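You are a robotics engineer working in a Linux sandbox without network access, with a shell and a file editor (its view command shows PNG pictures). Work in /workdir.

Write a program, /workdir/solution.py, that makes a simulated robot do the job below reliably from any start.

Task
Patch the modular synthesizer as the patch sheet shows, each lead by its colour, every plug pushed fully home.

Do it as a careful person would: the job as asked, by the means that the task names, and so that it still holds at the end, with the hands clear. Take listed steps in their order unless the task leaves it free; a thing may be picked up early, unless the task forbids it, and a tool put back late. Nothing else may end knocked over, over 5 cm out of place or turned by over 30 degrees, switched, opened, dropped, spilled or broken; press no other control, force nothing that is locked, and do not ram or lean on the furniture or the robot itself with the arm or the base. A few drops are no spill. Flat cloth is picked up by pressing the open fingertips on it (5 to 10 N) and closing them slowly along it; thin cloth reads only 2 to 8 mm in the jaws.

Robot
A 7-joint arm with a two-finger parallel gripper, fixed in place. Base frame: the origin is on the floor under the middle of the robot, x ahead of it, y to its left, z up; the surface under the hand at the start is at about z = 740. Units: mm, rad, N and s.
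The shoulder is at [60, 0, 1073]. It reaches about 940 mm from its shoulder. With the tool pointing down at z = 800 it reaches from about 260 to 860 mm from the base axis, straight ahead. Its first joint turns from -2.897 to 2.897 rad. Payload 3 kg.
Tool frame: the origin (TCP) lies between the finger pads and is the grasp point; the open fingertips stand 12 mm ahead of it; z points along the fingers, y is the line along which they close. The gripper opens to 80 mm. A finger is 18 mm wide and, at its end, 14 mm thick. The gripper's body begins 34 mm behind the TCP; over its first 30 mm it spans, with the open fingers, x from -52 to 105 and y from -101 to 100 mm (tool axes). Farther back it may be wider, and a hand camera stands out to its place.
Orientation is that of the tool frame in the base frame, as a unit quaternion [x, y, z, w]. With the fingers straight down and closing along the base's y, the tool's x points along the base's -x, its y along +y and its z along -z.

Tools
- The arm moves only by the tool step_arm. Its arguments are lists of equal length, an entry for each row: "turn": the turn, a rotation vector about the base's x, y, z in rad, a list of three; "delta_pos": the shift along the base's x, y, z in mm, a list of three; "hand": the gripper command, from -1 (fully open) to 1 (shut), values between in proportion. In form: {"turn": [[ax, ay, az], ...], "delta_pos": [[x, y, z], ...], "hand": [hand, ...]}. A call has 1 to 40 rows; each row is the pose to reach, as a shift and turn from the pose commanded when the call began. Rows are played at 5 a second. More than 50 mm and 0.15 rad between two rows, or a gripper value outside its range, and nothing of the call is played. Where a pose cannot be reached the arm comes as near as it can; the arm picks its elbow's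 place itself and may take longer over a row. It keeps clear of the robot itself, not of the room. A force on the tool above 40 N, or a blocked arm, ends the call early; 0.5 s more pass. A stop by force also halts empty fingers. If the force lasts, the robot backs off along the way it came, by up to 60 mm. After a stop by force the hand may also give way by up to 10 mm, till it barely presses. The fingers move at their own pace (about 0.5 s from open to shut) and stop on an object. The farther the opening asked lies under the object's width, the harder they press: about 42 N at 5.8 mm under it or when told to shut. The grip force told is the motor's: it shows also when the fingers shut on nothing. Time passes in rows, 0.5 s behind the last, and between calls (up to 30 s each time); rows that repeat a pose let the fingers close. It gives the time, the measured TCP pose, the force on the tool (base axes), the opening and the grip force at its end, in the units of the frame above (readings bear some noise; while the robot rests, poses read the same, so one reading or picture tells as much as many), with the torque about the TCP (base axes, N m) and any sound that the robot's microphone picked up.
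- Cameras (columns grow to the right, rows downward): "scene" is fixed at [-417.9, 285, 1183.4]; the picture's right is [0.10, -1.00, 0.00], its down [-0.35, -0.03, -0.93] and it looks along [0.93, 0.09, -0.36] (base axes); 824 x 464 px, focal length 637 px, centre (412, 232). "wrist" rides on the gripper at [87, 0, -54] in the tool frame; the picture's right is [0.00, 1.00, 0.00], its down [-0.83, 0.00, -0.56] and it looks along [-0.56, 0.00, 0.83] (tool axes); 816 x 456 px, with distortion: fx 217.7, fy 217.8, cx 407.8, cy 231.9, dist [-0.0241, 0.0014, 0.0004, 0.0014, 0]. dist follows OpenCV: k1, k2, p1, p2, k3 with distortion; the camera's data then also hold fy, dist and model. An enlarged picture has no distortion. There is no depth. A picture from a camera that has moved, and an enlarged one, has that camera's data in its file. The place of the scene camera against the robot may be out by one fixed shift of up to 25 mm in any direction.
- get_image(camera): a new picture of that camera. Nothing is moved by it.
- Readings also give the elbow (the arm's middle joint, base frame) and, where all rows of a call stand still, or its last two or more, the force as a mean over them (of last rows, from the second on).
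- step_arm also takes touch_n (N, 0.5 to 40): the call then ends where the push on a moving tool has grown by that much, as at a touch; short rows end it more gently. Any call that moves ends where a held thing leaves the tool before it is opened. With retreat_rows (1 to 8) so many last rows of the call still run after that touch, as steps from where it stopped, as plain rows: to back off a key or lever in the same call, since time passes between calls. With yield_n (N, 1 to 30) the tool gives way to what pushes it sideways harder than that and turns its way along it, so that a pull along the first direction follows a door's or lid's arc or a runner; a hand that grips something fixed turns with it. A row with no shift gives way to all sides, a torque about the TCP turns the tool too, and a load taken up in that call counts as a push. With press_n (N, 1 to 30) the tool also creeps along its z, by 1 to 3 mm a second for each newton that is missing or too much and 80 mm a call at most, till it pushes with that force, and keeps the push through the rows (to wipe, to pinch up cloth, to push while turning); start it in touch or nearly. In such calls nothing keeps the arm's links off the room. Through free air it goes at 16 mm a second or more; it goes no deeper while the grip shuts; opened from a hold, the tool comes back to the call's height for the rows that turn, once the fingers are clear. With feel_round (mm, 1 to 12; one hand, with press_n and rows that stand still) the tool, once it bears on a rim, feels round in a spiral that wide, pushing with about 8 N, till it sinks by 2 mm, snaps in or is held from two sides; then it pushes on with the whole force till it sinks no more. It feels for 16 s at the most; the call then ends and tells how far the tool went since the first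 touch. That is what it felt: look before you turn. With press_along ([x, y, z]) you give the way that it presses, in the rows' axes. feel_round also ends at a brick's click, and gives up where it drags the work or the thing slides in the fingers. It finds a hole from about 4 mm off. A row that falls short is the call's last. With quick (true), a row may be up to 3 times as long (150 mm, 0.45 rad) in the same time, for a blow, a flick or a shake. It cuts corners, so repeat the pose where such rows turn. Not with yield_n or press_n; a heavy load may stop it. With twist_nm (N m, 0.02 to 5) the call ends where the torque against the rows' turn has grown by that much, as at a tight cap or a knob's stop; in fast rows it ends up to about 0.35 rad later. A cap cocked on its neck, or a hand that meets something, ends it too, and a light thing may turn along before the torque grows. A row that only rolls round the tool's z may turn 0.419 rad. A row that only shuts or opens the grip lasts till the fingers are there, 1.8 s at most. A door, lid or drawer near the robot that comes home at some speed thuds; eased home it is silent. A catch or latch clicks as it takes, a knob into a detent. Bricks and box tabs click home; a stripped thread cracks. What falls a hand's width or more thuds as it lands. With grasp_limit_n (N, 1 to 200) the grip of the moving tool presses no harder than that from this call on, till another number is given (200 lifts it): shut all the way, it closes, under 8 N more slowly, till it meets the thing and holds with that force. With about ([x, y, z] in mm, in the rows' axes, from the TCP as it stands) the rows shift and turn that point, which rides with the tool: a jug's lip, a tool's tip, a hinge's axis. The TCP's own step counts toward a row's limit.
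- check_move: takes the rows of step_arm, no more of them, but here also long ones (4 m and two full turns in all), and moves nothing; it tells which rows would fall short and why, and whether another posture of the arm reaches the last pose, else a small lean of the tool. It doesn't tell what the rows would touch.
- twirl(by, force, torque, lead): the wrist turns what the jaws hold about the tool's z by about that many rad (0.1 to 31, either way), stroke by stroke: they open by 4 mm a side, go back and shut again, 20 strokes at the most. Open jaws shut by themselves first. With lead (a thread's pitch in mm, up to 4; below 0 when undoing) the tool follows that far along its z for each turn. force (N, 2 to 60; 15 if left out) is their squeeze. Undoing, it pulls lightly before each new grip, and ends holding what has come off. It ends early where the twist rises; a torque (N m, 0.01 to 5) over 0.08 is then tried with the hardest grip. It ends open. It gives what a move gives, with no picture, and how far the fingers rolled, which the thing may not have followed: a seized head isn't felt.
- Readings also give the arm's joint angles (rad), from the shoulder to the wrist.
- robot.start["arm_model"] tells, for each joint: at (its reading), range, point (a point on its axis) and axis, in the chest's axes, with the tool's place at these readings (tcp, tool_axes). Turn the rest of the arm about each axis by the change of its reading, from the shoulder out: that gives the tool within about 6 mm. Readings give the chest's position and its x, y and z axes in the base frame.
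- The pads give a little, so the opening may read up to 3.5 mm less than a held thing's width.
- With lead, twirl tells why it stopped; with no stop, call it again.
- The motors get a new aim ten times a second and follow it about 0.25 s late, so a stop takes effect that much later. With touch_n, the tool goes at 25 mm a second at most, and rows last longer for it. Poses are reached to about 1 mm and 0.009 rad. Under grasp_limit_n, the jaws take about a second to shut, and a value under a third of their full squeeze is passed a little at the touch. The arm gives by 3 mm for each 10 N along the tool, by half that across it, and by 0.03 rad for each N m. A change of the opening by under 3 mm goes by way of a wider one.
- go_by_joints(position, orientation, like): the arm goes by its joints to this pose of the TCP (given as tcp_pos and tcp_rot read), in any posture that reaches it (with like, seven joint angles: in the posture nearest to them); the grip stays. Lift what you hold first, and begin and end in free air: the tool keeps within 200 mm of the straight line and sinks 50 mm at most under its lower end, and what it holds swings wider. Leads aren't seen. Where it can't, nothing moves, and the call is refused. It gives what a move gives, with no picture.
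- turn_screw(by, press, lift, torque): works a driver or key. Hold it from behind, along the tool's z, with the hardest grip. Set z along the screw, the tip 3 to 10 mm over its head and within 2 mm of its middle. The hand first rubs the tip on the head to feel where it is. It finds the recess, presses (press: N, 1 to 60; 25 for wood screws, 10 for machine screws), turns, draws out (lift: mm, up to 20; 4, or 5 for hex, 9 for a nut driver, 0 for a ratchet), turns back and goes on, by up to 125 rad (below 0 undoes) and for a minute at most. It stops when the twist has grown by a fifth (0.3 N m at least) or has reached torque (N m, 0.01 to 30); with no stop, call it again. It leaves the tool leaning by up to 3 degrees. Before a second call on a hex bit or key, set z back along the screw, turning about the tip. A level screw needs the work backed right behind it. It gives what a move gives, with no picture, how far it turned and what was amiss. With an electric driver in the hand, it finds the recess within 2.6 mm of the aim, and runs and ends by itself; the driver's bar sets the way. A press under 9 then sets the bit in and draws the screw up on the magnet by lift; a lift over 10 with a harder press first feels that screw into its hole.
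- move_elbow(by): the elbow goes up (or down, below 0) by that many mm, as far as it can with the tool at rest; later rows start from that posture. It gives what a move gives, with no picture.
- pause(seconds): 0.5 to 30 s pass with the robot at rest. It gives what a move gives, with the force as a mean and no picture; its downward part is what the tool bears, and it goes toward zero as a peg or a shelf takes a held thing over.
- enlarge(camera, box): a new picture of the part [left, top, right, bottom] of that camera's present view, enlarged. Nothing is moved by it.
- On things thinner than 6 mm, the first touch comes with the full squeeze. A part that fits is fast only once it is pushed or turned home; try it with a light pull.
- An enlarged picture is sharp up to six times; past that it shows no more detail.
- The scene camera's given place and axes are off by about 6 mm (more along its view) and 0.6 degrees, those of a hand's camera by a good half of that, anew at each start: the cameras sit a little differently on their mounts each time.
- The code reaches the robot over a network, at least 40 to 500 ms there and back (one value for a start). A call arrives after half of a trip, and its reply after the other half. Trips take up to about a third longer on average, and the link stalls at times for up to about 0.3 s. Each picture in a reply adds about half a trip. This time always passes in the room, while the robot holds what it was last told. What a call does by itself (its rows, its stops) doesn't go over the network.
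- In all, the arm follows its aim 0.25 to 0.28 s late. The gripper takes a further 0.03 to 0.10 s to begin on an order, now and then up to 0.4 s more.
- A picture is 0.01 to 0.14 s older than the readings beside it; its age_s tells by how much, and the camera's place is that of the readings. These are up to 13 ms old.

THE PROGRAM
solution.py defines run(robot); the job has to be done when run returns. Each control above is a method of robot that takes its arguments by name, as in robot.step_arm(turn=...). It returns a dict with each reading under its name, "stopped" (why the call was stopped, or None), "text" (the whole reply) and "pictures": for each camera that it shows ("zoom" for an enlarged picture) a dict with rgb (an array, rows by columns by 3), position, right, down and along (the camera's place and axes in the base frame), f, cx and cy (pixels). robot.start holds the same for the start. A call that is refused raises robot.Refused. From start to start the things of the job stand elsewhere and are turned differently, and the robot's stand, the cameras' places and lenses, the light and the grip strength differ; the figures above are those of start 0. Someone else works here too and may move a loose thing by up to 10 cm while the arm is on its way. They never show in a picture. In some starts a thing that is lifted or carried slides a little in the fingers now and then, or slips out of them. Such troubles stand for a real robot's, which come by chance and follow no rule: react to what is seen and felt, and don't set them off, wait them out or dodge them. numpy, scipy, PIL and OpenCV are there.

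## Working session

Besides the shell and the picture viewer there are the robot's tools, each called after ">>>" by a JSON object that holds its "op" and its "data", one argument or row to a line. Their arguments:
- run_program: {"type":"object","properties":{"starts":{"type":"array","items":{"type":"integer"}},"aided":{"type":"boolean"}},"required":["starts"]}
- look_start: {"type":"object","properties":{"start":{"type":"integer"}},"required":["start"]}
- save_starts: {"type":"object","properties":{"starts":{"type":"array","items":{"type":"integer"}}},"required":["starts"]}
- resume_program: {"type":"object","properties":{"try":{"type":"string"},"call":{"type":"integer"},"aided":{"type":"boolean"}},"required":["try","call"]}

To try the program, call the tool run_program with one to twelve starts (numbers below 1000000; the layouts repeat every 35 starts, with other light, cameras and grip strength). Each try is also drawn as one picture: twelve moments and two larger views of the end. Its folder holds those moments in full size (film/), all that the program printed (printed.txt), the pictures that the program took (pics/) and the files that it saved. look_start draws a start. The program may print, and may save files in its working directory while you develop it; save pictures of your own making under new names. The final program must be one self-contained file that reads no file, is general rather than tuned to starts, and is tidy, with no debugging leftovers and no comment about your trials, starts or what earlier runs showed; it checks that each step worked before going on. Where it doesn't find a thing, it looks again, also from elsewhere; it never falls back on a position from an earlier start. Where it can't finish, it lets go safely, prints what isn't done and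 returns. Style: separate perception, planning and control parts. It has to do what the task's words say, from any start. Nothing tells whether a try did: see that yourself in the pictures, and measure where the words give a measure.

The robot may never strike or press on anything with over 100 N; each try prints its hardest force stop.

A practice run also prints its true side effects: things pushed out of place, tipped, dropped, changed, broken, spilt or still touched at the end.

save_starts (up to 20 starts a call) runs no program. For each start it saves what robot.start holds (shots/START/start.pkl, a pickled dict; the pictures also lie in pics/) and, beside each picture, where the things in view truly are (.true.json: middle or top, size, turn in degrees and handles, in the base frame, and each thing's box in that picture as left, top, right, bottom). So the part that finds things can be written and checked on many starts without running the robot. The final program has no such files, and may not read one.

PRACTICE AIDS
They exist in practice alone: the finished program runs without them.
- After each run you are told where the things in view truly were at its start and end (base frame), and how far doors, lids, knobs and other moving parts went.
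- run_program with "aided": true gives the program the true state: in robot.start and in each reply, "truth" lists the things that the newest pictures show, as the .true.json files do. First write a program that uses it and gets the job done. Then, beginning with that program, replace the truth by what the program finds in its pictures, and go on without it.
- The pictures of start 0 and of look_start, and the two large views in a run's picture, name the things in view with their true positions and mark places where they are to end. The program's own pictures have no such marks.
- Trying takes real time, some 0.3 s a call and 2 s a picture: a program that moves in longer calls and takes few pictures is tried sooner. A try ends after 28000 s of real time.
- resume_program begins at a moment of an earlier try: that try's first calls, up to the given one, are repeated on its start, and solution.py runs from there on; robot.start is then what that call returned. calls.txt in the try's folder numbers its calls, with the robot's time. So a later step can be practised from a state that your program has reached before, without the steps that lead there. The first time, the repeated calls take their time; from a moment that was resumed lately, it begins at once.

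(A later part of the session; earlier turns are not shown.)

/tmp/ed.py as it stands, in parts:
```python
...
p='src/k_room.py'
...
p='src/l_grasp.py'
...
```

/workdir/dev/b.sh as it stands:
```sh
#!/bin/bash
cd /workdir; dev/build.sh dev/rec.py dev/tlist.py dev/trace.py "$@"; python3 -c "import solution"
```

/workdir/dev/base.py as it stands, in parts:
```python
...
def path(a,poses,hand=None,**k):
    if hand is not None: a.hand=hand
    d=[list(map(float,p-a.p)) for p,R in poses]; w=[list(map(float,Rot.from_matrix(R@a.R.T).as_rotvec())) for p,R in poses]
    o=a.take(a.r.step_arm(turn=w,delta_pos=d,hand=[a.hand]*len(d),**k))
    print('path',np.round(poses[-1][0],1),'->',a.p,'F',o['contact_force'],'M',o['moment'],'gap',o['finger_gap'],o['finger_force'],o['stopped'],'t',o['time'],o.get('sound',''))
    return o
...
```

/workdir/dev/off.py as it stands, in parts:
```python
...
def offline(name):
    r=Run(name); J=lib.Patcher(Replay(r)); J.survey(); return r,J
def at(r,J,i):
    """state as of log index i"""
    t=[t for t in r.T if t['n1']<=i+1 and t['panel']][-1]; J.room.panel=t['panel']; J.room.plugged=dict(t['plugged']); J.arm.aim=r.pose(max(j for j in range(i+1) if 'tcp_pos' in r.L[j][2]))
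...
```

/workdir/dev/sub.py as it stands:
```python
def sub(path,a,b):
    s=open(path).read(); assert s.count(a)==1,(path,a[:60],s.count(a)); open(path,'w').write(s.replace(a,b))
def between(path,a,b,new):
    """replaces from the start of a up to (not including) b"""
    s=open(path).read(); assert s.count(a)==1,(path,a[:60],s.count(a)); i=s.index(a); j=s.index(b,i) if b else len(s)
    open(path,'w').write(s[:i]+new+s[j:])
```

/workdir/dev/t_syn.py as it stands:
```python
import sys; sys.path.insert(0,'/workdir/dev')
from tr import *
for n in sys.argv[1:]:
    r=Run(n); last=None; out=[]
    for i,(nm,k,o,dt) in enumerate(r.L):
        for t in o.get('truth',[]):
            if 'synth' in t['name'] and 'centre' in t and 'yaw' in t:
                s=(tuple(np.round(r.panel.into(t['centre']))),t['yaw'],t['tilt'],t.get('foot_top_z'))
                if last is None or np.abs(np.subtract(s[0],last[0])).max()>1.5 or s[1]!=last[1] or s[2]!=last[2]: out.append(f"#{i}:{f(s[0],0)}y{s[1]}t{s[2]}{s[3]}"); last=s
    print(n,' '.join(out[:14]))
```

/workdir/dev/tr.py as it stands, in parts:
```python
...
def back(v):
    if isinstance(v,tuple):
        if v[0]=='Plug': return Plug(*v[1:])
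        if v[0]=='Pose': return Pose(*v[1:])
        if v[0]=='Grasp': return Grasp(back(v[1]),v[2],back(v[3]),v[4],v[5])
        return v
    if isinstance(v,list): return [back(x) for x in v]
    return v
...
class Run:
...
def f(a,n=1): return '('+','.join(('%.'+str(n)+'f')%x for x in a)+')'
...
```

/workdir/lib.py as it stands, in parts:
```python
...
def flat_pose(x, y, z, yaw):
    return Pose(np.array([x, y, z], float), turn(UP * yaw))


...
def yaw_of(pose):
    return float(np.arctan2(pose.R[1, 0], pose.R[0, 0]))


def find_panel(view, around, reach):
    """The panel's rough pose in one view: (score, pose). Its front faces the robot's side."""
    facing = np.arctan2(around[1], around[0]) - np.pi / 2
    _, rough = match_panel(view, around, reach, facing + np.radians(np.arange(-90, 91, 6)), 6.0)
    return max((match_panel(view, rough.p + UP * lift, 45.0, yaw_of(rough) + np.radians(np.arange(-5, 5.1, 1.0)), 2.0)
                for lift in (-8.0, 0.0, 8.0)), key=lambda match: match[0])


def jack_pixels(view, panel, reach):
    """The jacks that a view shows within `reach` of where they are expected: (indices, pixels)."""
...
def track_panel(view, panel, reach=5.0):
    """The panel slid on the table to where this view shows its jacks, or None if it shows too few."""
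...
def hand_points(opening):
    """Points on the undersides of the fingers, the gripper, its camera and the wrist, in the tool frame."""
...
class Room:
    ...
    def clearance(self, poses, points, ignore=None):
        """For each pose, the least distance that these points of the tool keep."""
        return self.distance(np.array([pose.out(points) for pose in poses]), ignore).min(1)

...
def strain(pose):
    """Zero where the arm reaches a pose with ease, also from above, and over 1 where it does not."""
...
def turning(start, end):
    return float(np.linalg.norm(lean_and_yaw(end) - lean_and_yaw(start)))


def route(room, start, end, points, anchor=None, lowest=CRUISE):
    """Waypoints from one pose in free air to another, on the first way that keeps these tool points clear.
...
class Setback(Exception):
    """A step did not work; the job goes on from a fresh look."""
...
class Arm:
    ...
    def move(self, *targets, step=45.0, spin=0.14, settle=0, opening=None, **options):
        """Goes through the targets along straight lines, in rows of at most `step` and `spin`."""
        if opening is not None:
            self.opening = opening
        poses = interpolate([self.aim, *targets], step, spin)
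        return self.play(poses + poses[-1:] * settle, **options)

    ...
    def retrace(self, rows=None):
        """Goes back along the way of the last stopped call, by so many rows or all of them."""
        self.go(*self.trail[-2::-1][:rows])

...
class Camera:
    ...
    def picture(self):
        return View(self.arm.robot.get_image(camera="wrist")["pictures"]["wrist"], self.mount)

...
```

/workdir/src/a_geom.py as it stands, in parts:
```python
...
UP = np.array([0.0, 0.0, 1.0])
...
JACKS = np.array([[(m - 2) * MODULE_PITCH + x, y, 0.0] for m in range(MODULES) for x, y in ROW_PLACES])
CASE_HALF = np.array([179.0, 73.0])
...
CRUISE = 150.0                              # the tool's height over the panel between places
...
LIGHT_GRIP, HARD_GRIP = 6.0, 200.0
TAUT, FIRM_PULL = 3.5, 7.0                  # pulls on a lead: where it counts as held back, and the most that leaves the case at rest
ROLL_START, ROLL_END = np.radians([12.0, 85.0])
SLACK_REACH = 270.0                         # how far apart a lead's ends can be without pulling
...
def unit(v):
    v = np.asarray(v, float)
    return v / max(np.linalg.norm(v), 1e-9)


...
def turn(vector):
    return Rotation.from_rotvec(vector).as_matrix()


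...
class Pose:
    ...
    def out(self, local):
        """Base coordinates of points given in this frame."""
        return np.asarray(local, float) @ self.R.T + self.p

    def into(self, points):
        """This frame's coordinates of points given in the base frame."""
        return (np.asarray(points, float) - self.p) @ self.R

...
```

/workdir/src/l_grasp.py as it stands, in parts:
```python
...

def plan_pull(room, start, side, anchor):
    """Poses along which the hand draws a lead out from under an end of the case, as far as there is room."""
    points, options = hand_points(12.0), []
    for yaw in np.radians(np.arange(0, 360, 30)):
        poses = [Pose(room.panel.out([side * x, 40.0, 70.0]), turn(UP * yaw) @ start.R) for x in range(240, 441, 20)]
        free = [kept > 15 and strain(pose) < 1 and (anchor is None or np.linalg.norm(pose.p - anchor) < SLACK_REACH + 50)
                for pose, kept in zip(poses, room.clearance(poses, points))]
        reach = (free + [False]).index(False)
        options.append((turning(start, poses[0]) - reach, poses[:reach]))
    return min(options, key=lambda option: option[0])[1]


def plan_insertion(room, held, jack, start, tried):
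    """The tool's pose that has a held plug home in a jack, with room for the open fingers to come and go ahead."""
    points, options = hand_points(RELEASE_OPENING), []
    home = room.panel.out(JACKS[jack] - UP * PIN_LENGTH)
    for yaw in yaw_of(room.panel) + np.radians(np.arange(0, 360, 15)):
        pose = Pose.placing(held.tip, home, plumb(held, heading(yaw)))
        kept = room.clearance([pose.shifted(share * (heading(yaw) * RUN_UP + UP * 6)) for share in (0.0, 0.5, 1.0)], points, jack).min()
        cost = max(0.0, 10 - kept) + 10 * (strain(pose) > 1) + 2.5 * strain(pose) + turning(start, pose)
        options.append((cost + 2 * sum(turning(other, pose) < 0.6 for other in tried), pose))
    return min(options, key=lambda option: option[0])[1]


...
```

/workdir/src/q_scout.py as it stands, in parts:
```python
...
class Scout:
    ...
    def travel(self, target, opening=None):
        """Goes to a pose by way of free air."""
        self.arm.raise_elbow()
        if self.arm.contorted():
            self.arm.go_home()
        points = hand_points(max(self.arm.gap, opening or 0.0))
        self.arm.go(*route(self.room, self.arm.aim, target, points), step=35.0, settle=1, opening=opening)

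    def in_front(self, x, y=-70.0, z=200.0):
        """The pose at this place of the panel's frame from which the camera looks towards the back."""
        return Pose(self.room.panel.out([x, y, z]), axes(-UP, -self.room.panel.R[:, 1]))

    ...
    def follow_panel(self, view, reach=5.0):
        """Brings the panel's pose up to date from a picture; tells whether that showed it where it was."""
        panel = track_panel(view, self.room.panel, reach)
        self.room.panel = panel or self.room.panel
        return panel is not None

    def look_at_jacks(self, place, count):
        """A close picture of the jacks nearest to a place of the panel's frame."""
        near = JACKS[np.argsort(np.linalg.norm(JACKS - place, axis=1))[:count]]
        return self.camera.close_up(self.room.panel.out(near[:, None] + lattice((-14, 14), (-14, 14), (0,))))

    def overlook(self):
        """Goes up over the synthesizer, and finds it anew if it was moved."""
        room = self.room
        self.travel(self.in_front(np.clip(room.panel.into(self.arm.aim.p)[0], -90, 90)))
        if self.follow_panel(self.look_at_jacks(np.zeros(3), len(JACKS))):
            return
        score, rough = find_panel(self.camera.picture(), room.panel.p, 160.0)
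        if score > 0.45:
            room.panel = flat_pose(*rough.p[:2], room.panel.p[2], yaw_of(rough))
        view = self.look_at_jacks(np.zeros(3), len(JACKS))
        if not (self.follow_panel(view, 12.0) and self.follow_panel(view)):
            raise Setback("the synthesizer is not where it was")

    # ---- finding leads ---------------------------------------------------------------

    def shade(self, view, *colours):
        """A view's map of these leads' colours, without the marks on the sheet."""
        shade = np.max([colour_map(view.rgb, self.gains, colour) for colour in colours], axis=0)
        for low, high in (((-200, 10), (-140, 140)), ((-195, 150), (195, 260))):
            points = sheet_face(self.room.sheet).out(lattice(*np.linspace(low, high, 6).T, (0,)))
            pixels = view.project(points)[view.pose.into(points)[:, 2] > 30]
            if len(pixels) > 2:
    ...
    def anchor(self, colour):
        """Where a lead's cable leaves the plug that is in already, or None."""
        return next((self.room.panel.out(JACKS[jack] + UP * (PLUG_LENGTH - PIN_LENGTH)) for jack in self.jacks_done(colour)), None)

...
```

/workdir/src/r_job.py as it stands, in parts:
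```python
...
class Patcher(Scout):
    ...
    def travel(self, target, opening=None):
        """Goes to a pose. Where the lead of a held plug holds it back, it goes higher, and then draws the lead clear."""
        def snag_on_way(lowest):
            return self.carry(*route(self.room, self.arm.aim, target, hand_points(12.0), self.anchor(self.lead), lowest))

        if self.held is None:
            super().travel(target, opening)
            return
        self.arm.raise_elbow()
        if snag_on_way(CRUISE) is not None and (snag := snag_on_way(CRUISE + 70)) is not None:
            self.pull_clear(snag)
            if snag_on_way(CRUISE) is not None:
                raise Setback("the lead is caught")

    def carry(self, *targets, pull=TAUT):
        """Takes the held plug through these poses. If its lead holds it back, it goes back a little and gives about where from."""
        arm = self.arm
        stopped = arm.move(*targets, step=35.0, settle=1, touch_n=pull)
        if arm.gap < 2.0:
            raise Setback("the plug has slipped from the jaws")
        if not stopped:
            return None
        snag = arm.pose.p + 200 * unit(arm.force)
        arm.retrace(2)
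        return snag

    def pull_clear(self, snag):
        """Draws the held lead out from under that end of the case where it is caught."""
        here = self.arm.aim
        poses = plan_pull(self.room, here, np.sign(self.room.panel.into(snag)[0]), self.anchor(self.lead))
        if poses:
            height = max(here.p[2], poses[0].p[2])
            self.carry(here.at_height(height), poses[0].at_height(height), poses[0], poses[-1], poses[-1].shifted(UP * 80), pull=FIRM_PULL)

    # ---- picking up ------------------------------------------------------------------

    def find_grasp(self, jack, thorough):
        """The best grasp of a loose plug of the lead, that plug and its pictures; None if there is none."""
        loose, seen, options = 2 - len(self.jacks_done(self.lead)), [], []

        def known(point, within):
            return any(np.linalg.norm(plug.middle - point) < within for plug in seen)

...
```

```bash
cd /workdir && cat dev/sub.py && python3 - <<'E'
import sys; sys.path.insert(0,'dev')
from sub import *
between('src/l_grasp.py','def plan_pull(','def plan_insertion(','''def plan_pull(room, taut, side, anchor):
    """Poses that draw a lead lengthwise out from under an end of the case, as flat and as far as there is room.

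    `taut` is the pose at which the lead held the hand back.
    """
    points, options = hand_points(12.0), []
    end = room.panel.out([side * CASE_HALF[0], 30.0, -5.0])
    lengths = max(90.0, np.linalg.norm(taut.p - end + UP * 25)) + np.arange(-30, 91, 20)
    for slope, yaw in itertools.product(np.radians((0, 20, 40, 55)), np.radians(np.arange(0, 360, 30))):
        way = room.panel.R @ [side * np.cos(slope), 0.0, np.sin(slope)]
        poses = [Pose(end + way * length, turn(UP * yaw) @ taut.R) for length in lengths]
        free = [kept > 20 and strain(pose) < 1 and (anchor is None or np.linalg.norm(pose.p - anchor) < SLACK_REACH + 50)
                for pose, kept in zip(poses, room.clearance(poses, points))]
        reach = (free + [False]).index(False)
        options.append((0.7 * turning(taut, poses[0]) + 2 * slope - reach, poses[:reach]))
    return min(options, key=lambda option: option[0])[1]


''')
between('src/r_job.py','    def carry(self','    # ---- picking up','''    def carry(self, *targets, pull=TAUT):
        """Takes the held plug through these poses.

        If its lead holds it back, it goes back a little, and gives the pose where that was and the end of the case that pulled.
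        """
        arm = self.arm
        stopped = arm.move(*targets, step=35.0, settle=1, touch_n=pull)
        if arm.gap < 2.0:
            raise Setback("the plug has slipped from the jaws")
        if not stopped:
            return None
        snag = arm.pose, np.sign(self.room.panel.into(arm.pose.p + 200 * unit(arm.force))[0])
        arm.retrace(2)
        return snag

    def pull_clear(self, snag):
        """Draws the held lead out from under that end of the case where it is caught."""
        poses = plan_pull(self.room, *snag, self.anchor(self.lead))
        if poses and not self.carry(*route(self.room, self.arm.aim, poses[0], hand_points(12.0), lowest=-20.0)):
            self.carry(poses[-1], pull=HARD_PULL)

''')
sub('src/r_job.py','''        if snag_on_way(CRUISE) is not None and (snag := snag_on_way(CRUISE + 70)) is not None:
            self.pull_clear(snag)
            if snag_on_way(CRUISE) is not None:''','''        if snag_on_way(CRUISE) and (snag := snag_on_way(CRUISE + 70)):
            self.pull_clear(snag)
            if snag_on_way(CRUISE):''')
sub('src/a_geom.py','''TAUT, FIRM_PULL = 3.5, 7.0                  # pulls on a lead: where it counts as held back, and the most that leaves the case at rest
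''','''TAUT = 3.5                                  # the pull at which a lead counts as held back
FIRM_PULL, HARD_PULL = 7.0, 11.0            # the most that leaves the case at rest: upwards, and along its length
''')
between('src/q_scout.py','    def overlook(self):','    # ---- finding leads','''    def overlook(self):
        """Goes up over the synthesizer, and finds it anew unless most of its free jacks show where they were."""
        room = self.room
        self.travel(self.in_front(np.clip(room.panel.into(self.arm.aim.p)[0], -90, 90)))
        view = self.look_at_jacks(np.zeros(3), len(JACKS))
        if len(jack_pixels(view, room.panel, 3.0)[0]) < 0.7 * (len(JACKS) - len(room.plugged)):
            score, rough = find_panel(self.camera.picture(), room.panel.p, 160.0)
            if score > 0.45:
                room.panel = flat_pose(*rough.p[:2], room.panel.p[2], yaw_of(rough))
            view = self.look_at_jacks(np.zeros(3), len(JACKS))
            self.follow_panel(view, 12.0)
        if not self.follow_panel(view):
            raise Setback("the synthesizer is not where it was")

''')
E
dev/b.sh; cat > dev/t_track.py <<'E'
import sys,glob,os; sys.path.insert(0,'/workdir/dev')
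from tr import *
for n in sys.argv[1:]:
    r=Run(n); out=[]
    for t in r.T:
        if t['name']=='overlook':
            i=[j for j in range(t['n0'],t['n1']) if r.L[j][0]=='enlarge']
            if not i: continue
            v=r.view(i[0]); P=t['panel']; k=len(jack_pixels(v,P,3.0)[0]); free=15-len(t['plugged'])
            s,rough=find_panel(v,P.p,160.0); Q=flat_pose(*rough.p[:2],P.p[2],yaw_of(rough))
            Q=track_panel(v,Q,12.0) or Q; Q=track_panel(v,Q) or Q
            out.append(f"#{i[0]} {k}/{free} s{s:.2f} {f(r.panel.into(Q.p)[:2])}y{np.degrees(yaw_of(Q)):.1f} {len(jack_pixels(v,Q,1.0)[0])}")
    print(n,' | '.join(out[:8]))
E
python3 dev/t_track.py 025_start23 025_start14 025_start11 025_start30 024_start33 024_start28
python3 - <<'E'
import sys; sys.path.insert(0,'/workdir/dev')
from off import *
for n,calls in (('025_start23',(226,352)),('025_start14',(126,)),('024_start33',(95,)),('025_start30',(103,)),('025_start11',(98,))):
    r,J=offline(n)
    for c in calls:
        at(r,J,c); P=J.room.panel; taut=r.pose(c); side=np.sign(P.into(taut.p+200*unit(r.L[c][2]['contact_force']))[0])
        J.lead=[t['lead'] for t in r.T if t['n1']<=c+1][-1]
        ps=plan_pull(J.room,taut,side,J.anchor(J.lead)); print(n,c,r.L[c][2]['stopped'] is not None,f(P.into(taut.p),0),side,J.anchor(J.lead) is not None,[f(P.into(p.p),0) for p in ps[:1]+ps[-1:]],len(ps),'turn %.1f'%turning(taut,ps[0]) if ps else '', [f(P.into(p.p),0) for p in route(J.room,r.pose(c+1),ps[0],hand_points(12.),lowest=-20.)] if ps else '')
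E
```

```text
def sub(path,a,b):
    s=open(path).read(); assert s.count(a)==1,(path,a[:60],s.count(a)); open(path,'w').write(s.replace(a,b))
def between(path,a,b,new):
    """replaces from the start of a up to (not including) b"""
    s=open(path).read(); assert s.count(a)==1,(path,a[:60],s.count(a)); i=s.index(a); j=s.index(b,i) if b else len(s)
    open(path,'w').write(s[:i]+new+s[j:])
025_start23 #269 1/9 s0.76 (6.3,-24.0)y-58.6 9 | #283 1/9 s0.76 (6.1,-24.3)y-58.6 9 | #339 1/9 s0.76 (6.4,-25.1)y-58.8 9 | #395 1/9 s0.77 (6.6,-25.3)y-59.0 9 | #414 1/9 s0.77 (6.4,-25.3)y-59.0 9 | #435 1/9 s0.77 (6.7,-25.2)y-59.0 9 | #449 1/9 s0.77 (6.6,-25.2)y-59.0 9 | #461 1/9 s0.77 (6.7,-25.3)y-59.0 9
025_start14 #148 13/13 s0.89 (-1.1,-4.0)y-40.0 13 | #222 12/12 s0.90 (-1.2,-3.9)y-40.0 12 | #282 12/12 s0.87 (-1.2,-3.9)y-40.0 12
025_start11 
025_start30 #237 10/10 s0.79 (0.1,-0.9)y-41.3 10
024_start33 #229 10/10 s0.80 (-0.1,-0.8)y-41.4 10 | #301 8/8 s0.78 (-0.1,-1.1)y-41.4 8 | #377 9/8 s0.77 (0.0,-1.0)y-41.4 9 | #386 8/8 s0.77 (0.0,-1.3)y-41.4 8 | #400 8/8 s0.77 (-0.1,-1.1)y-41.4 8 | #440 8/7 s0.73 (0.2,-0.8)y-41.4 8
024_start28 #413 6/5 s0.74 (0.2,0.0)y-52.8 6
025_start23 226 True (222,-59,-4) 1.0 False ['(247,30,20)', '(359,30,61)'] 7 turn 0.0 ['(223,-60,-14)', '(247,30,20)', '(247,30,20)']
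025_start23 352 True (390,28,93) 1.0 False ['(302,30,170)', '(370,30,268)'] 7 turn 0.0 ['(392,28,54)', '(302,30,170)', '(302,30,170)']
025_start14 126 True (-262,-26,122) -1.0 False ['(-322,30,47)', '(-435,30,88)'] 7 turn 0.0 ['(-261,-26,87)', '(-322,30,47)', '(-322,30,47)']
024_start33 95 False (-239,-35,150) -1.0 False ['(-339,30,53)', '(-452,30,94)'] 7 turn 0.5 ['(-238,-34,155)', '(-339,30,53)', '(-339,30,53)']
025_start30 103 True (-191,-45,139) -1.0 False ['(-325,30,48)', '(-438,30,89)'] 7 turn 0.0 ['(-191,-47,93)', '(-325,30,48)', '(-325,30,48)']
025_start11 98 False (-225,-36,148) -1.0 False ['(-334,30,51)', '(-447,30,93)'] 7 turn 0.0 ['(-224,-36,154)', '(-334,30,51)', '(-334,30,51)']
```

>>> {"op": "run_program", "data": {
  "starts": [58,53,51,60],
  "aided": true
}}

```text
start 58: the program crashed; ended at 2401 s after 1166 calls; force stops 3, the hardest at 40 N; side effects: orange patch b is still touched; orange patch lead is still touched; picture: runs/029_start58/film.png
truly, at the start (base frame, mm): blue patch lead middle [226.0, 473.0, 742.0]; blue patch plug middle [113.0, 469.0, 745.0], turned -76.0 degrees; blue patch plug middle [123.0, 424.0, 745.0], turned -76.0 degrees; red patch lead middle [309.0, 405.0, 742.0]; red patch plug middle [208.0, 352.0, 745.0], turned -51.0 degrees; red patch plug middle [237.0, 317.0, 745.0], turned -51.0 degrees; green patch lead middle [326.0, 124.0, 742.0]; green patch plug middle [193.0, 264.0, 745.0], turned -140.0 degrees; green patch plug middle [460.0, -17.0, 745.0], turned -140.0 degrees; orange patch lead middle [626.0, 102.0, 742.0]; orange patch plug middle [552.0, 16.0, 745.0], turned -29.0 degrees; orange patch plug middle [592.0, -6.0, 745.0], turned -29.0 degrees; purple patch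 lead middle [638.0, 11.0, 742.0]; purple patch plug middle [560.0, -74.0, 745.0], turned -26.0 degrees; purple patch plug middle [602.0, -94.0, 745.0], turned -26.0 degrees; modular synthesizer middle [457.0, 234.0, 768.0], turned -49.0 degrees
truly, at the end (base frame, mm): blue patch lead middle [450.0, 348.0, 832.0]; blue patch plug middle [407.0, 282.0, 803.0], turned -55.0 degrees; blue patch plug middle [378.0, 341.0, 803.0], turned -49.0 degrees; red patch lead middle [445.0, 232.0, 828.0]; red patch plug middle [357.0, 257.0, 803.0], turned -2.0 degrees; green patch lead middle [406.0, 256.0, 842.0]; green patch plug middle [368.0, 298.0, 803.0], turned -105.0 degrees; green patch plug middle [465.0, 163.0, 803.0], turned 26.0 degrees; orange patch lead middle [522.0, 60.0, 792.0]; orange patch plug middle [494.0, 106.0, 821.0], turned -19.0 degrees; purple patch lead middle [645.0, 8.0, 742.0]; purple patch plug middle [561.0, -72.0, 746.0], turned -43.0 degrees; purple patch plug middle [602.0, -94.0, 746.0], turned -30.0 degrees; modular synthesizer middle [433.0, 202.0, 768.0], turned -64.0 degrees; patch sheet middle [663.0, 385.0, 873.0], turned -44.0 degrees
                                                                                                                                                                                                                                                                                                                                                                                                                                                                                                                                                    
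RESULT 6 t 2400.9
Traceback (most recent call last):
  File "solution.py", line 2032, in run
    try: _run(robot)
         ~~~~^^^^^^^
  File "solution.py", line 1946, in run
    undone = patcher.work()
  File "solution.py", line 1925, in work
    self.patch_lead(colour)
    ~~~~~~~~~~~~~~~^^^^^^^^
  File "solution.py", line 1904, in patch_lead
    self.connect()
    ~~~~~~~~~~~~^^
  File "solution.py", line 1870, in connect
    self.install(jack)
    ~~~~~~~~~~~~^^^^^^
  File "solution.py", line 1879, in install
    self.plug_in(jack, insertions)
    ~~~~~~~~~~~~^^^^^^^^^^^^^^^^^^
  File "solution.py", line 2016, in g
    res=f(*a,**k); return res
  File "solution.py", line 1727, in plug_in
    if self.find_hole(mouth) and self.press_home():
       ~~~~~~~~~~~~~~^^^^^^^
  File "solution.py", line 2016, in g
    res=f(*a,**k); return res
  File "solution.py", line 1753, in find_hole
    arm.move(aim.shifted(UP * 2), aim.shifted(-UP * 13), step=3.0, touch_n=12.0)
    ~~~~~~~~^^^^^^^^^^^^^^^^^^^^^^^^^^^^^^^^^^^^^^^^^^^^^^^^^^^^^^^^^^^^^^^^^^^^
  File "solution.py", line 1221, in move
    return self.play(poses + poses[-1:] * settle, **options)
           ~~~~~~~~~^^^^^^^^^^^^^^^^^^^^^^^^^^^^^^^^^^^^^^^^
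  File "solution.py", line 1208, in play
    self.call(self.robot.step_arm, **self.rows(part), **options)
    ~~~~~~~~~^^^^^^^^^^^^^^^^^^^^^^^^^^^^^^^^^^^^^^^^^^^^^^^^^^^
  File "solution.py", line 1199, in call
    self.note(control(**arguments))
              ~~~~~~~^^^^^^^^^^^^^
  File "solution.py", line 1963, in f
    if s.log[-1][2].get('time',0)>s.log[0][2]['time']+2400: raise TimeoutError('dev limit')
                                                            ^^^^^^^^^^^^^^^^^^^^^^^^^^^^^^^
TimeoutError: dev limit

start 53: the program ran to its end; ended at 949 s after 405 calls; force stops 0; side effects: none; picture: runs/029_start53/film.png
truly, at the start (base frame, mm): blue patch lead middle [262.0, 502.0, 742.0]; blue patch plug middle [167.0, 450.0, 745.0], turned -59.0 degrees; blue patch plug middle [191.0, 411.0, 745.0], turned -59.0 degrees; red patch lead middle [362.0, 448.0, 742.0]; red patch plug middle [249.0, 448.0, 746.0], turned -78.0 degrees; red patch plug middle [258.0, 403.0, 745.0], turned -78.0 degrees; green patch lead middle [400.0, 107.0, 742.0]; green patch plug middle [264.0, 245.0, 745.0], turned -138.0 degrees; green patch plug middle [536.0, -31.0, 745.0], turned -138.0 degrees; orange patch lead middle [794.0, 176.0, 742.0]; orange patch plug middle [687.0, 139.0, 745.0], turned -59.0 degrees; orange patch plug middle [710.0, 100.0, 745.0], turned -59.0 degrees; purple patch lead middle [709.0, 15.0, 742.0]; purple patch plug middle [630.0, -67.0, 745.0], turned -32.0 degrees; purple patch plug middle [669.0, -91.0, 745.0], turned -32.0 degrees; modular synthesizer middle [476.0, 273.0, 768.0], turned -38.0 degrees
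truly, at the end (base frame, mm): blue patch lead middle [413.0, 410.0, 829.0]; blue patch plug middle [418.0, 333.0, 803.0], turned -85.0 degrees; blue patch plug middle [366.0, 374.0, 803.0], turned 55.0 degrees; red patch lead middle [478.0, 314.0, 835.0]; red patch plug middle [383.0, 289.0, 803.0], turned 52.0 degrees; red patch plug middle [470.0, 293.0, 803.0], turned 55.0 degrees; green patch lead middle [402.0, 266.0, 829.0]; green patch plug middle [522.0, 252.0, 803.0], turned -33.0 degrees; green patch plug middle [375.0, 331.0, 803.0], turned 17.0 degrees; orange patch lead middle [484.0, 207.0, 822.0]; orange patch plug middle [435.0, 249.0, 803.0], turned 150.0 degrees; orange patch plug middle [574.0, 211.0, 803.0], turned 102.0 degrees; purple patch lead middle [561.0, 240.0, 856.0]; purple patch plug middle [583.0, 168.0, 803.0], turned -47.0 degrees; purple patch plug middle [487.0, 208.0, 803.0], turned -83.0 degrees; modular synthesizer middle [476.0, 273.0, 768.0], turned -38.0 degrees
                                                                                                                                                                                                                                                                                                                                                                                                                                                                                                                                                                                                                                                                                                                                                                                                                                                                                                                                                                                                                                                                                                                                                                                                                                                                                                                                                                                                                               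                                                                                                                                                                                                                                                                                                                                                                                                                                                                                                                                                                                                                                                                                                                                                                                                                                                                                                                                                                                                                                                                                                                                                  
RESULT 10 t 948.5

start 51: the program ran to its end; ended at 937 s after 410 calls; force stops 1, the hardest at 40 N; side effects: none; picture: runs/029_start51/film.png
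truly, at the start (base frame, mm): blue patch lead middle [676.0, 175.0, 742.0]; blue patch plug middle [584.0, 238.0, 745.0], turned -118.0 degrees; blue patch plug middle [563.0, 198.0, 745.0], turned -118.0 degrees; red patch lead middle [577.0, 169.0, 744.0]; red patch plug middle [463.0, 193.0, 745.0], turned -71.0 degrees; red patch plug middle [477.0, 149.0, 745.0], turned -71.0 degrees; green patch lead middle [374.0, -39.0, 742.0]; green patch plug middle [392.0, 154.0, 745.0], turned 172.0 degrees; green patch plug middle [356.0, -232.0, 745.0], turned 172.0 degrees; orange patch lead middle [602.0, -296.0, 743.0]; purple patch lead middle [593.0, -464.0, 742.0]; purple patch plug middle [491.0, -415.0, 745.0], turned -104.0 degrees; purple patch plug middle [480.0, -459.0, 745.0], turned -104.0 degrees; address label middle [550.0, 348.0, 815.0], turned -90.0 degrees; label feeder middle [576.0, 348.0, 777.0], turned -90.0 degrees; red tape gun middle [524.0, 501.0, 769.0], turned 0.0 degrees
truly, at the end (base frame, mm): blue patch lead middle [568.0, 9.0, 814.0]; blue patch plug middle [517.0, 50.0, 803.0], turned -36.0 degrees; blue patch plug middle [519.0, -16.0, 803.0], turned 120.0 degrees; red patch lead middle [534.0, -13.0, 844.0]; red patch plug middle [463.0, -18.0, 803.0], turned 40.0 degrees; red patch plug middle [521.0, -82.0, 803.0], turned 100.0 degrees; green patch lead middle [509.0, -39.0, 848.0]; green patch plug middle [490.0, 15.0, 803.0], turned -144.0 degrees; green patch plug middle [524.0, -148.0, 803.0], turned -3.0 degrees; orange patch lead middle [455.0, -173.0, 811.0]; orange patch plug middle [465.0, -84.0, 803.0], turned 153.0 degrees; orange patch plug middle [526.0, -214.0, 803.0], turned 53.0 degrees; purple patch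 lead middle [533.0, -185.0, 828.0]; purple patch plug middle [468.0, -150.0, 803.0], turned 66.0 degrees; purple patch plug middle [499.0, -249.0, 803.0], turned -102.0 degrees; modular synthesizer middle [510.0, -99.0, 768.0], turned -88.0 degrees
                                                                                                                                                                                                                                                                                                                                                                                                                                                                                                                                                                                                                                                                                                                                                                                                                                                                                                                                                                                                                                                                                                                                                                                                                                                                                                                                                                                                                                                                                                                                                                                                                                                                                                                                                                                                                                                                                                                                                                                                                                                                                                                                                                                                                                      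                                                                                                                                                                                                                                                                                                                                           
RESULT 10 t 936.8

start 60: the program ran to its end; ended at 1820 s after 898 calls; force stops 0; side effects: none; picture: runs/029_start60/film.png
truly, at the start (base frame, mm): blue patch lead middle [142.0, 581.0, 742.0]; blue patch plug middle [56.0, 502.0, 745.0], turned -26.0 degrees; blue patch plug middle [97.0, 482.0, 745.0], turned -26.0 degrees; red patch lead middle [232.0, 538.0, 742.0]; red patch plug middle [146.0, 465.0, 745.0], turned -38.0 degrees; red patch plug middle [182.0, 437.0, 745.0], turned -38.0 degrees; green patch lead middle [255.0, 216.0, 742.0]; green patch plug middle [126.0, 361.0, 745.0], turned -141.0 degrees; green patch plug middle [384.0, 71.0, 745.0], turned -141.0 degrees; orange patch lead middle [555.0, 213.0, 742.0]; orange patch plug middle [492.0, 119.0, 745.0], turned -22.0 degrees; orange patch plug middle [534.0, 102.0, 745.0], turned -22.0 degrees; purple patch lead middle [768.0, 114.0, 742.0]; purple patch plug middle [656.0, 99.0, 745.0], turned -71.0 degrees; purple patch plug middle [671.0, 56.0, 745.0], turned -71.0 degrees; modular synthesizer middle [381.0, 322.0, 768.0], turned -40.0 degrees
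truly, at the end (base frame, mm): blue patch lead middle [346.0, 431.0, 829.0]; blue patch plug middle [324.0, 350.0, 803.0], turned -14.0 degrees; blue patch plug middle [292.0, 408.0, 803.0], turned -12.0 degrees; red patch lead middle [316.0, 353.0, 829.0]; red patch plug middle [276.0, 323.0, 803.0], turned 152.0 degrees; red patch plug middle [357.0, 293.0, 803.0], turned 36.0 degrees; green patch lead middle [285.0, 275.0, 833.0]; green patch plug middle [284.0, 364.0, 803.0], turned -111.0 degrees; green patch plug middle [389.0, 235.0, 803.0], turned 125.0 degrees; orange patch lead middle [408.0, 263.0, 827.0]; orange patch plug middle [308.0, 265.0, 803.0], turned -86.0 degrees; orange patch plug middle [421.0, 177.0, 803.0], turned 23.0 degrees; purple patch lead middle [418.0, 207.0, 828.0]; purple patch plug middle [413.0, 134.0, 803.0], turned -70.0 degrees; purple patch plug middle [340.0, 208.0, 803.0], turned -105.0 degrees; modular synthesizer middle [355.0, 272.0, 768.0], turned -61.0 degrees
                                                                                                                                                                                                                                                                                                                                                                                                                                                                                                                                                                                                                                                                                                                                                                                                                                                                                                                                                                                                                                                                                                                                                                                                                                                                                                                                                                                                                           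                                                                                                                                                                                                                                                                                                                                                                                                                                                                                                                                                                                                                                                                                                                                                                                                                                                                                                                                                                                                                                                                                                                                                     
RESULT 10 t 1820.4
```

```bash
cd /workdir; python3 dev/t_syn.py 029_start58 029_start60; python3 dev/s.py 029_start58 029_start60 029_start51 029_start53 | cut -c1-900
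```

```text
029_start58 #0:(1,1,-23)y-49.0t0[740.0, 796.0] #297:(1,-0,-23)y-50.0t0[740.0, 796.0] #299:(1,-2,-23)y-50.0t0[740.0, 796.0] #329:(2,-2,-23)y-51.0t0[740.0, 796.0] #330:(2,-2,-23)y-50.0t0[740.0, 796.0] #331:(2,-2,-23)y-51.0t0[740.0, 796.0] #334:(2,-2,-23)y-50.0t0[740.0, 796.0] #335:(2,-2,-23)y-51.0t0[740.0, 796.0] #336:(2,-2,-23)y-50.0t0[740.0, 796.0] #371:(2,-2,-23)y-51.0t0[740.0, 796.0] #376:(8,-23,-23)y-58.0t0[740.0, 796.0] #377:(8,-26,-23)y-59.0t0[740.0, 796.0] #378:(8,-26,-23)y-60.0t0[740.0, 797.0] #588:(9,-28,-23)y-60.0t0[740.0, 796.0]
029_start60 #0:(-1,1,-25)y-40.0t0[740.0, 797.0] #291:(7,-26,-25)y-50.0t0[740.0, 796.0] #383:(8,-28,-25)y-51.0t0[740.0, 797.0] #387:(8,-30,-25)y-51.0t0[740.0, 796.0] #409:(8,-30,-25)y-52.0t0[740.0, 796.0] #412:(10,-50,-25)y-59.0t0[740.0, 796.0] #436:(10,-54,-25)y-60.0t0[740.0, 796.0] #437:(11,-56,-25)y-61.0t0[740.0, 796.0] #495:(11,-54,-25)y-61.0t0[740.0, 796.0] #521:(11,-54,-25)y-60.0t0[740.0, 796.0] #522:(11,-54,-25)y-61.0t0[740.0, 796.0] #525:(11,-54,-25)y-60.0t0[740.0, 796.0] #554:(11,-54,-25)y-61.0t0[740.0, 796.0] #557:(11,-54,-25)y-60.0t0[740.0, 796.0]
== 029_start58
L0.88,0.85 c0.8 None c0.8 grip#33 roll up(0,0.0,0.84) IN#48t96
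L0.87 c0.2 grip#68 roll up(3,-0.1,0.89) IN#86t176
L0.86,0.84 c0.0 grip#101! <<The red lead: the jaws did not get hold of the plug.>> overlook#104 L0.86,0.85 c0.0 c1.2 c0.0 grip#114 roll up(5,0.0,0.90) IN#128t260
L0.85 c2.6 grip#148 carry#150 carry#152 carry#154 pull_clear#154 roll roll roll up(6,0.2,0.88) IN#186t413
L0.85 c1.1 grip#200 roll up(1,0.0,0.84) IN#214t478
L0.91 c4.5 place[-296.1,-106.9] unplug#239 lay_out#242 overlook#248 up(1,0.0,0.95) IN#253t580
L0.90 c0.1 grip#267 roll up(9,0.1,0.91) IN#281t653
L0.87,0.85 c1.1 c1.2 grip#295 carry#298 carry#300 carry#302 pull_clear#302 carry#304 roll! carry#306 carry#308 carry#310 pull_clear#310 carry#312 roll! carry#314 carry#316 carry#318 pull_clear#318 carry#320 roll! carry#322 carry#324 carry#326 pull_clear#326 carry#328 roll! <<The orange lead: the lead is caught.>> place[302.,0.] carry#330 carry#332 carry#334 pull_clear#334 carry#336 put_down#339 overlook#344 L0.86,0.85 c2.8 c3.6 c2.7 c3.0 grip#356! <<The orange lead: the arm was stopped: stopped in row 3: the held thing left the tool; the commanded pose is no>> overlook#359 L0.91,0.87 None c3.6 c3.7 grip#369 carry#372 carry#374 pull_clear#376 carry#378 roll! overlook#384 roll roll! roll! <<The orange lead: no plug of this lead shows between the jaws.>> place[277.,0.] carry#404 carry#406 pull_clear#406 carry#408 put_down#411 overlook#414 L0.81,0.76 None c0.0 grip#424 roll up(12,-0.1,0.92) 
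L0.83 None place[277.,0.] unplug#463 carry#465 pull_clear#465 carry#467 pull_clear#467 lay_out#467 up(12,-0.0,0.76) IN#474t1046
L0.73 None place[277.,0.] unplug#493 carry#495 pull_clear#495 carry#497 pull_clear#497 lay_out#497 up(12,-0.0,0.83) IN#504t1105
L0.80 None place[277.,0.] unplug#523 carry#525 pull_clear#525 carry#527 pull_clear#527 lay_out#527 up(12,0.3,0.64)! roll up(12,0.1,0.56) miss#554 up(12,-0.1,0.66) sweep_round#560 IN#566t1225
L0.73 None place[277.,0.] unplug#585 carry#587 pull_clear#587 carry#589 pull_clear#589 lay_out#589 up(12,0.0,0.66) IN#596t1284
L0.93,0.89 None <<The purple lead: no plug is to be got at.>> overlook#607 inspect{} L0.80 None place[277.,0.] unplug#628 carry#630 pull_clear#630 carry#632 pull_clear#632 lay_out#632 roll up(12,0.1,0.79) IN#648t1404
L0.89 None place[277.,0.] unplug#667 carry#669 pull_clear#669 carry#671 pull_clear#671 lay_out#671 up(12,0.1,0.81) IN#678t1463
L0.74 None place[277.,0.] unplug#697 carry#699 pull_clear#699 carry#701 pull_clear#701 lay_out#701 up(12,0.1,0.79) IN#708t1523
up(12,0.0,0.85) sweep_round#718 IN#720t1543
L0.91 None place[277.,0.] unplug#742 carry#744 pull_clear#744 carry#746 pull_clear#746 lay_out#746 up(12,0.1,0.76) IN#753t1607
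L0.93 None place[277.,-30.] unplug#772 carry#774 pull_clear#774 carry#776 pull_clear#776 lay_out#776 up(12,-0.0,0.69) IN#783t1666
up(12,-0.0,0.62) sweep_round#793 IN#795t1685
L0.91 None place[277.,-0.] unplug#814 carry#816 pull_clear#816 carry#818 pull_clear#818 lay_out#818 up(12,0.0,0.74) IN#825t1744
L0.79 None place[277.,-0.] unplug#844 carry#846 pull_clear#846 carry#848 pull_clear#848 lay_out#848 up(12,0.1,0.80) IN#855t1802
L0.78 None place[277.,0.] unplug#874 carry#876 pull_clear#876 carry#878 pull_clear#878 lay_out#878 up(12,-0.0,0.60) IN#887t1863
L0.88,0.86 None <<The purple lead: no plug is to be got at.>> overlook#898 inspect{} L0.82 None place[277.,-0.] unplug#919 carry#921 pull_clear#921 carry#923 pull_clear#923 lay_out#923 up(12,-0.0,0.71) IN#930t1948
L0.77 None place[277.,-0.] unplug#949 carry#951 pull_clear#951 carry#953 pull_clear#953 lay_out#953 roll up(12,0.1,0.95) IN#969t2031
L0.84 None place[277.,-0.] unplug#988 carry#990 pull_clear#990 carry#992 pull_clear#992 lay_out#992 up(12,0.1,0.83) IN#999t2089
L0.81 None place[277.,0.] unplug#1018 carry#1020 pull_clear#1020 carry#1022 pull_clear#1022 lay_out#1022 up(12,0.0,0.80) IN#1029t2146
L0.77 None place[277.,-0.] unplug#1048 carry#1050 pull_clear#1050 carry#1052 pull_clear#1052 lay_out#1052 up(12,0.1,0.75) IN#1059t2204
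L- L- L0.48 None place[277.,-0.] unplug#1092 carry#1094 pull_clear#1094 carry#1096 pull_clear#1096 lay_out#1096 up(12,0.1,0.66) IN#1107t2287
L0.77 None place[277.,-0.] unplug#1126 carry#1128 pull_clear#1128 carry#1130 pull_clear#1130 lay_out#1130 up(12,0.1,0.69) IN#1137t2346
L0.84 None place[277.,-0.] unplug#1156 carry#1158 pull_clear#1158 carry#1160 pull_clear#1160 lay_out#1160 up(12,0.0,0.76) miss#1166 <<real time 3066 s, calls 1167>> <<RESULT 6 t 2400.9>> <<TimeoutError: dev limit>>
odd: 27:go_by_ 34:move_e 99:40N 112:40N 296:move_e 356:left 370:move_e 724:40N
== 029_start60
L0.85,0.85 c1.0 c0.0 grip#32 roll up(0,0.1,0.90) IN#47t84
L0.87 c0.8 grip#67 roll up(3,-0.2,0.84) IN#81t160
L0.87,0.86 c0.8 c2.0 c0.8 grip#95 roll up(5,0.1,1.00) IN#109t224
L0.46 None place[-296.1,-106.9] unplug#134 lay_out#137 up(5,0.0,0.92) IN#144t313
L0.87 c0.6 c0.5 grip#158 roll up(6,0.1,0.95) IN#172t384
L0.90 c0.8 grip#186 roll up(1,-0.0,0.92) IN#200t451
L- L0.89 c4.8 place[-296.1,-106.9] unplug#230 lay_out#233 up(1,0.0,0.82) IN#240t544
L0.89 c0.2 grip#254 roll up(9,0.1,0.83) IN#268t617
L0.79,0.77 c0.8 c0.2 grip#282 carry#285 carry#287 carry#290 pull_clear#290 overlook#296 roll up(12,-0.1,0.47) IN#310t724
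up(12,1.0,0.54)! <<The orange lead: the plug is not upright in the jaws.>> place[327.,0.] put_down#327 overlook#330 L0.92,0.76 c0.0 c4.6 c0.0 grip#340 roll up(12,0.1,0.88) IN#357t842
L0.88 None place[327.,-0.] unplug#382 carry#384 carry#386 pull_clear#386 carry#388 carry#390 pull_clear#390 lay_out#390 carry#396 carry#398 carry#400 pull_clear#400 carry#402 overlook#402! up(12,0.0,0.88)! carry#408 carry#410 carry#413 pull_clear#413 overlook#417 up(12,0.0,0.75) IN#422t1018
L0.90 c1.0 c1.2 grip#436 carry#438 carry#440 carry#442 pull_clear#442 carry#444 roll! carry#446 carry#448 carry#450 pull_clear#450 carry#452 roll! carry#454 carry#456 carry#458 pull_clear#458 carry#460 roll! carry#462 carry#464 carry#466 pull_clear#466 carry#468 roll! <<The orange lead: the lead is caught.>> place[327.,-0.] carry#470 carry#472 carry#474 pull_clear#474 carry#476 put_down#479 overlook#484 L0.91 c0.0 grip#494 carry#496 carry#498 carry#500 pull_clear#500 carry#502 roll! carry#504 carry#506 carry#508 pull_clear#508 carry#510 roll! carry#512 carry#514 carry#516 pull_clear#516 carry#518 roll! carry#520 carry#522 carry#524 pull_clear#524 carry#526 roll! <<The orange lead: the lead is caught.>> place[302.,-0.] carry#528 carry#530 carry#532 pull_clear#532 carry#534 put_down#537 overlook#540 L0.93 c0.0 grip#550 carry#552 carry#554 carry#556 pull_clear#556 carry#558 roll! carry#560 
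L0.89 c0.0 grip#754 overlook#758 roll overlook#770 roll up(11,-0.0,0.83) IN#783t1615
inspect{} L0.96 c0.0 grip#809 carry#811 carry#813 carry#815 pull_clear#815 carry#817 roll! carry#819 carry#821 carry#823 pull_clear#823 carry#825 roll! carry#827 carry#829 carry#831 pull_clear#831 carry#833 roll! carry#835 carry#837 carry#839 pull_clear#839 carry#841 roll! <<The orange lead: the lead is caught.>> place[302.,-0.] carry#843 carry#845 carry#847 pull_clear#847 carry#849 put_down#852 overlook#855 L0.92 c0.0 grip#865 overlook#869 roll up(8,0.1,0.97) IN#882t1793
inspect{} <<The patch is done.>> <<real time 2295 s, calls 899>> <<RESULT 10 t 1820.4>>
odd: 26:move_e 33:move_e 209:move_e 283:move_e 297:move_e 329:thud 341:move_e 653:move_e 710:move_e 788:move_e 795:move_e 897:move_e
== 029_start51
L0.82,0.81 c1.7 c3.3 c1.5 grip#31 roll up(0,0.1,0.84) IN#45t84
L0.72 c2.3 c2.2 grip#65 roll up(3,0.1,0.88) IN#79t156
L0.86,0.85 c1.1 c0.0 grip#93 roll up(5,-0.1,0.96) IN#107t219
L0.85 c0.2 grip#127 roll up(6,0.0,0.94) IN#142t298
L0.84 c0.5 grip#159 roll up(1,-0.1,0.93) IN#173t370
L0.82 c4.0 place[-296.1,-106.9] unplug#200 lay_out#203 up(1,-0.0,0.86) IN#210t459
L0.86 c0.0 grip#224 roll up(9,0.0,0.91) IN#238t532
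L0.85,0.81 c2.9 c1.0 c1.1 grip#252 roll up(12,-0.1,0.84) IN#267t594
L0.78 c3.3 place[296.1,-106.9] unplug#292 carry#294 pull_clear#296 lay_out#299 up(12,-0.0,0.73) IN#306t705
L0.83 c0.0 grip#320 roll up(8,0.0,0.89) IN#334t774
L0.89,0.81 c0.0 grip#348 roll up(13,0.0,0.91) IN#363t842
L0.71 c1.6 c2.0 grip#383 roll up(11,0.1,0.92) IN#397t914
inspect{} <<The patch is done.>> <<real time 1082 s, calls 411>> <<RESULT 10 t 936.8>>
odd: 128:move_e 147:move_e 149:go_by_ 157:40N 179:go_by_ 260:move_e 349:move_e
== 029_start53
L0.85,0.74 c0.0 c0.2 c0.0 grip#32 roll up(0,-0.1,0.99) IN#46t83
L0.87 c0.2 grip#66 roll up(3,-0.2,0.89) IN#80t159
L0.88,0.87 c0.2 grip#94 carry#96 carry#98 pull_clear#100 roll up(5,-0.1,0.96) IN#114t253
L0.87 c0.8 grip#136 roll up(6,0.0,0.97) IN#150t337
L0.85 c3.2 L0.74 c0.0 grip#175 roll up(1,-0.1,0.98) IN#193t454
L0.96 c2.4 grip#216 roll up(9,0.0,0.92) IN#232t550
L0.85,0.82 c1.0 c0.9 grip#247 roll up(12,0.1,0.88) IN#261t614
L- L0.81 None place[296.1,-106.9] unplug#290 lay_out#293 up(12,0.0,0.83) IN#300t709
L0.93 c0.0 grip#314 roll up(8,0.0,0.90) IN#328t780
L0.74,0.70 c0.0 c0.2 c0.0 grip#342 roll up(13,0.1,0.94) IN#358t850
L0.85 c0.8 grip#378 roll up(11,0.1,0.83) IN#392t925
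inspect{} <<The patch is done.>> <<real time 1079 s, calls 406>> <<RESULT 10 t 948.5>>
odd: 22:move_e 159:move_e 162:move_e 164:go_by_ 167:move_e 169:go_by_ 176:move_e 184:move_e 198:move_e 200:go_by_ 239:move_e
```

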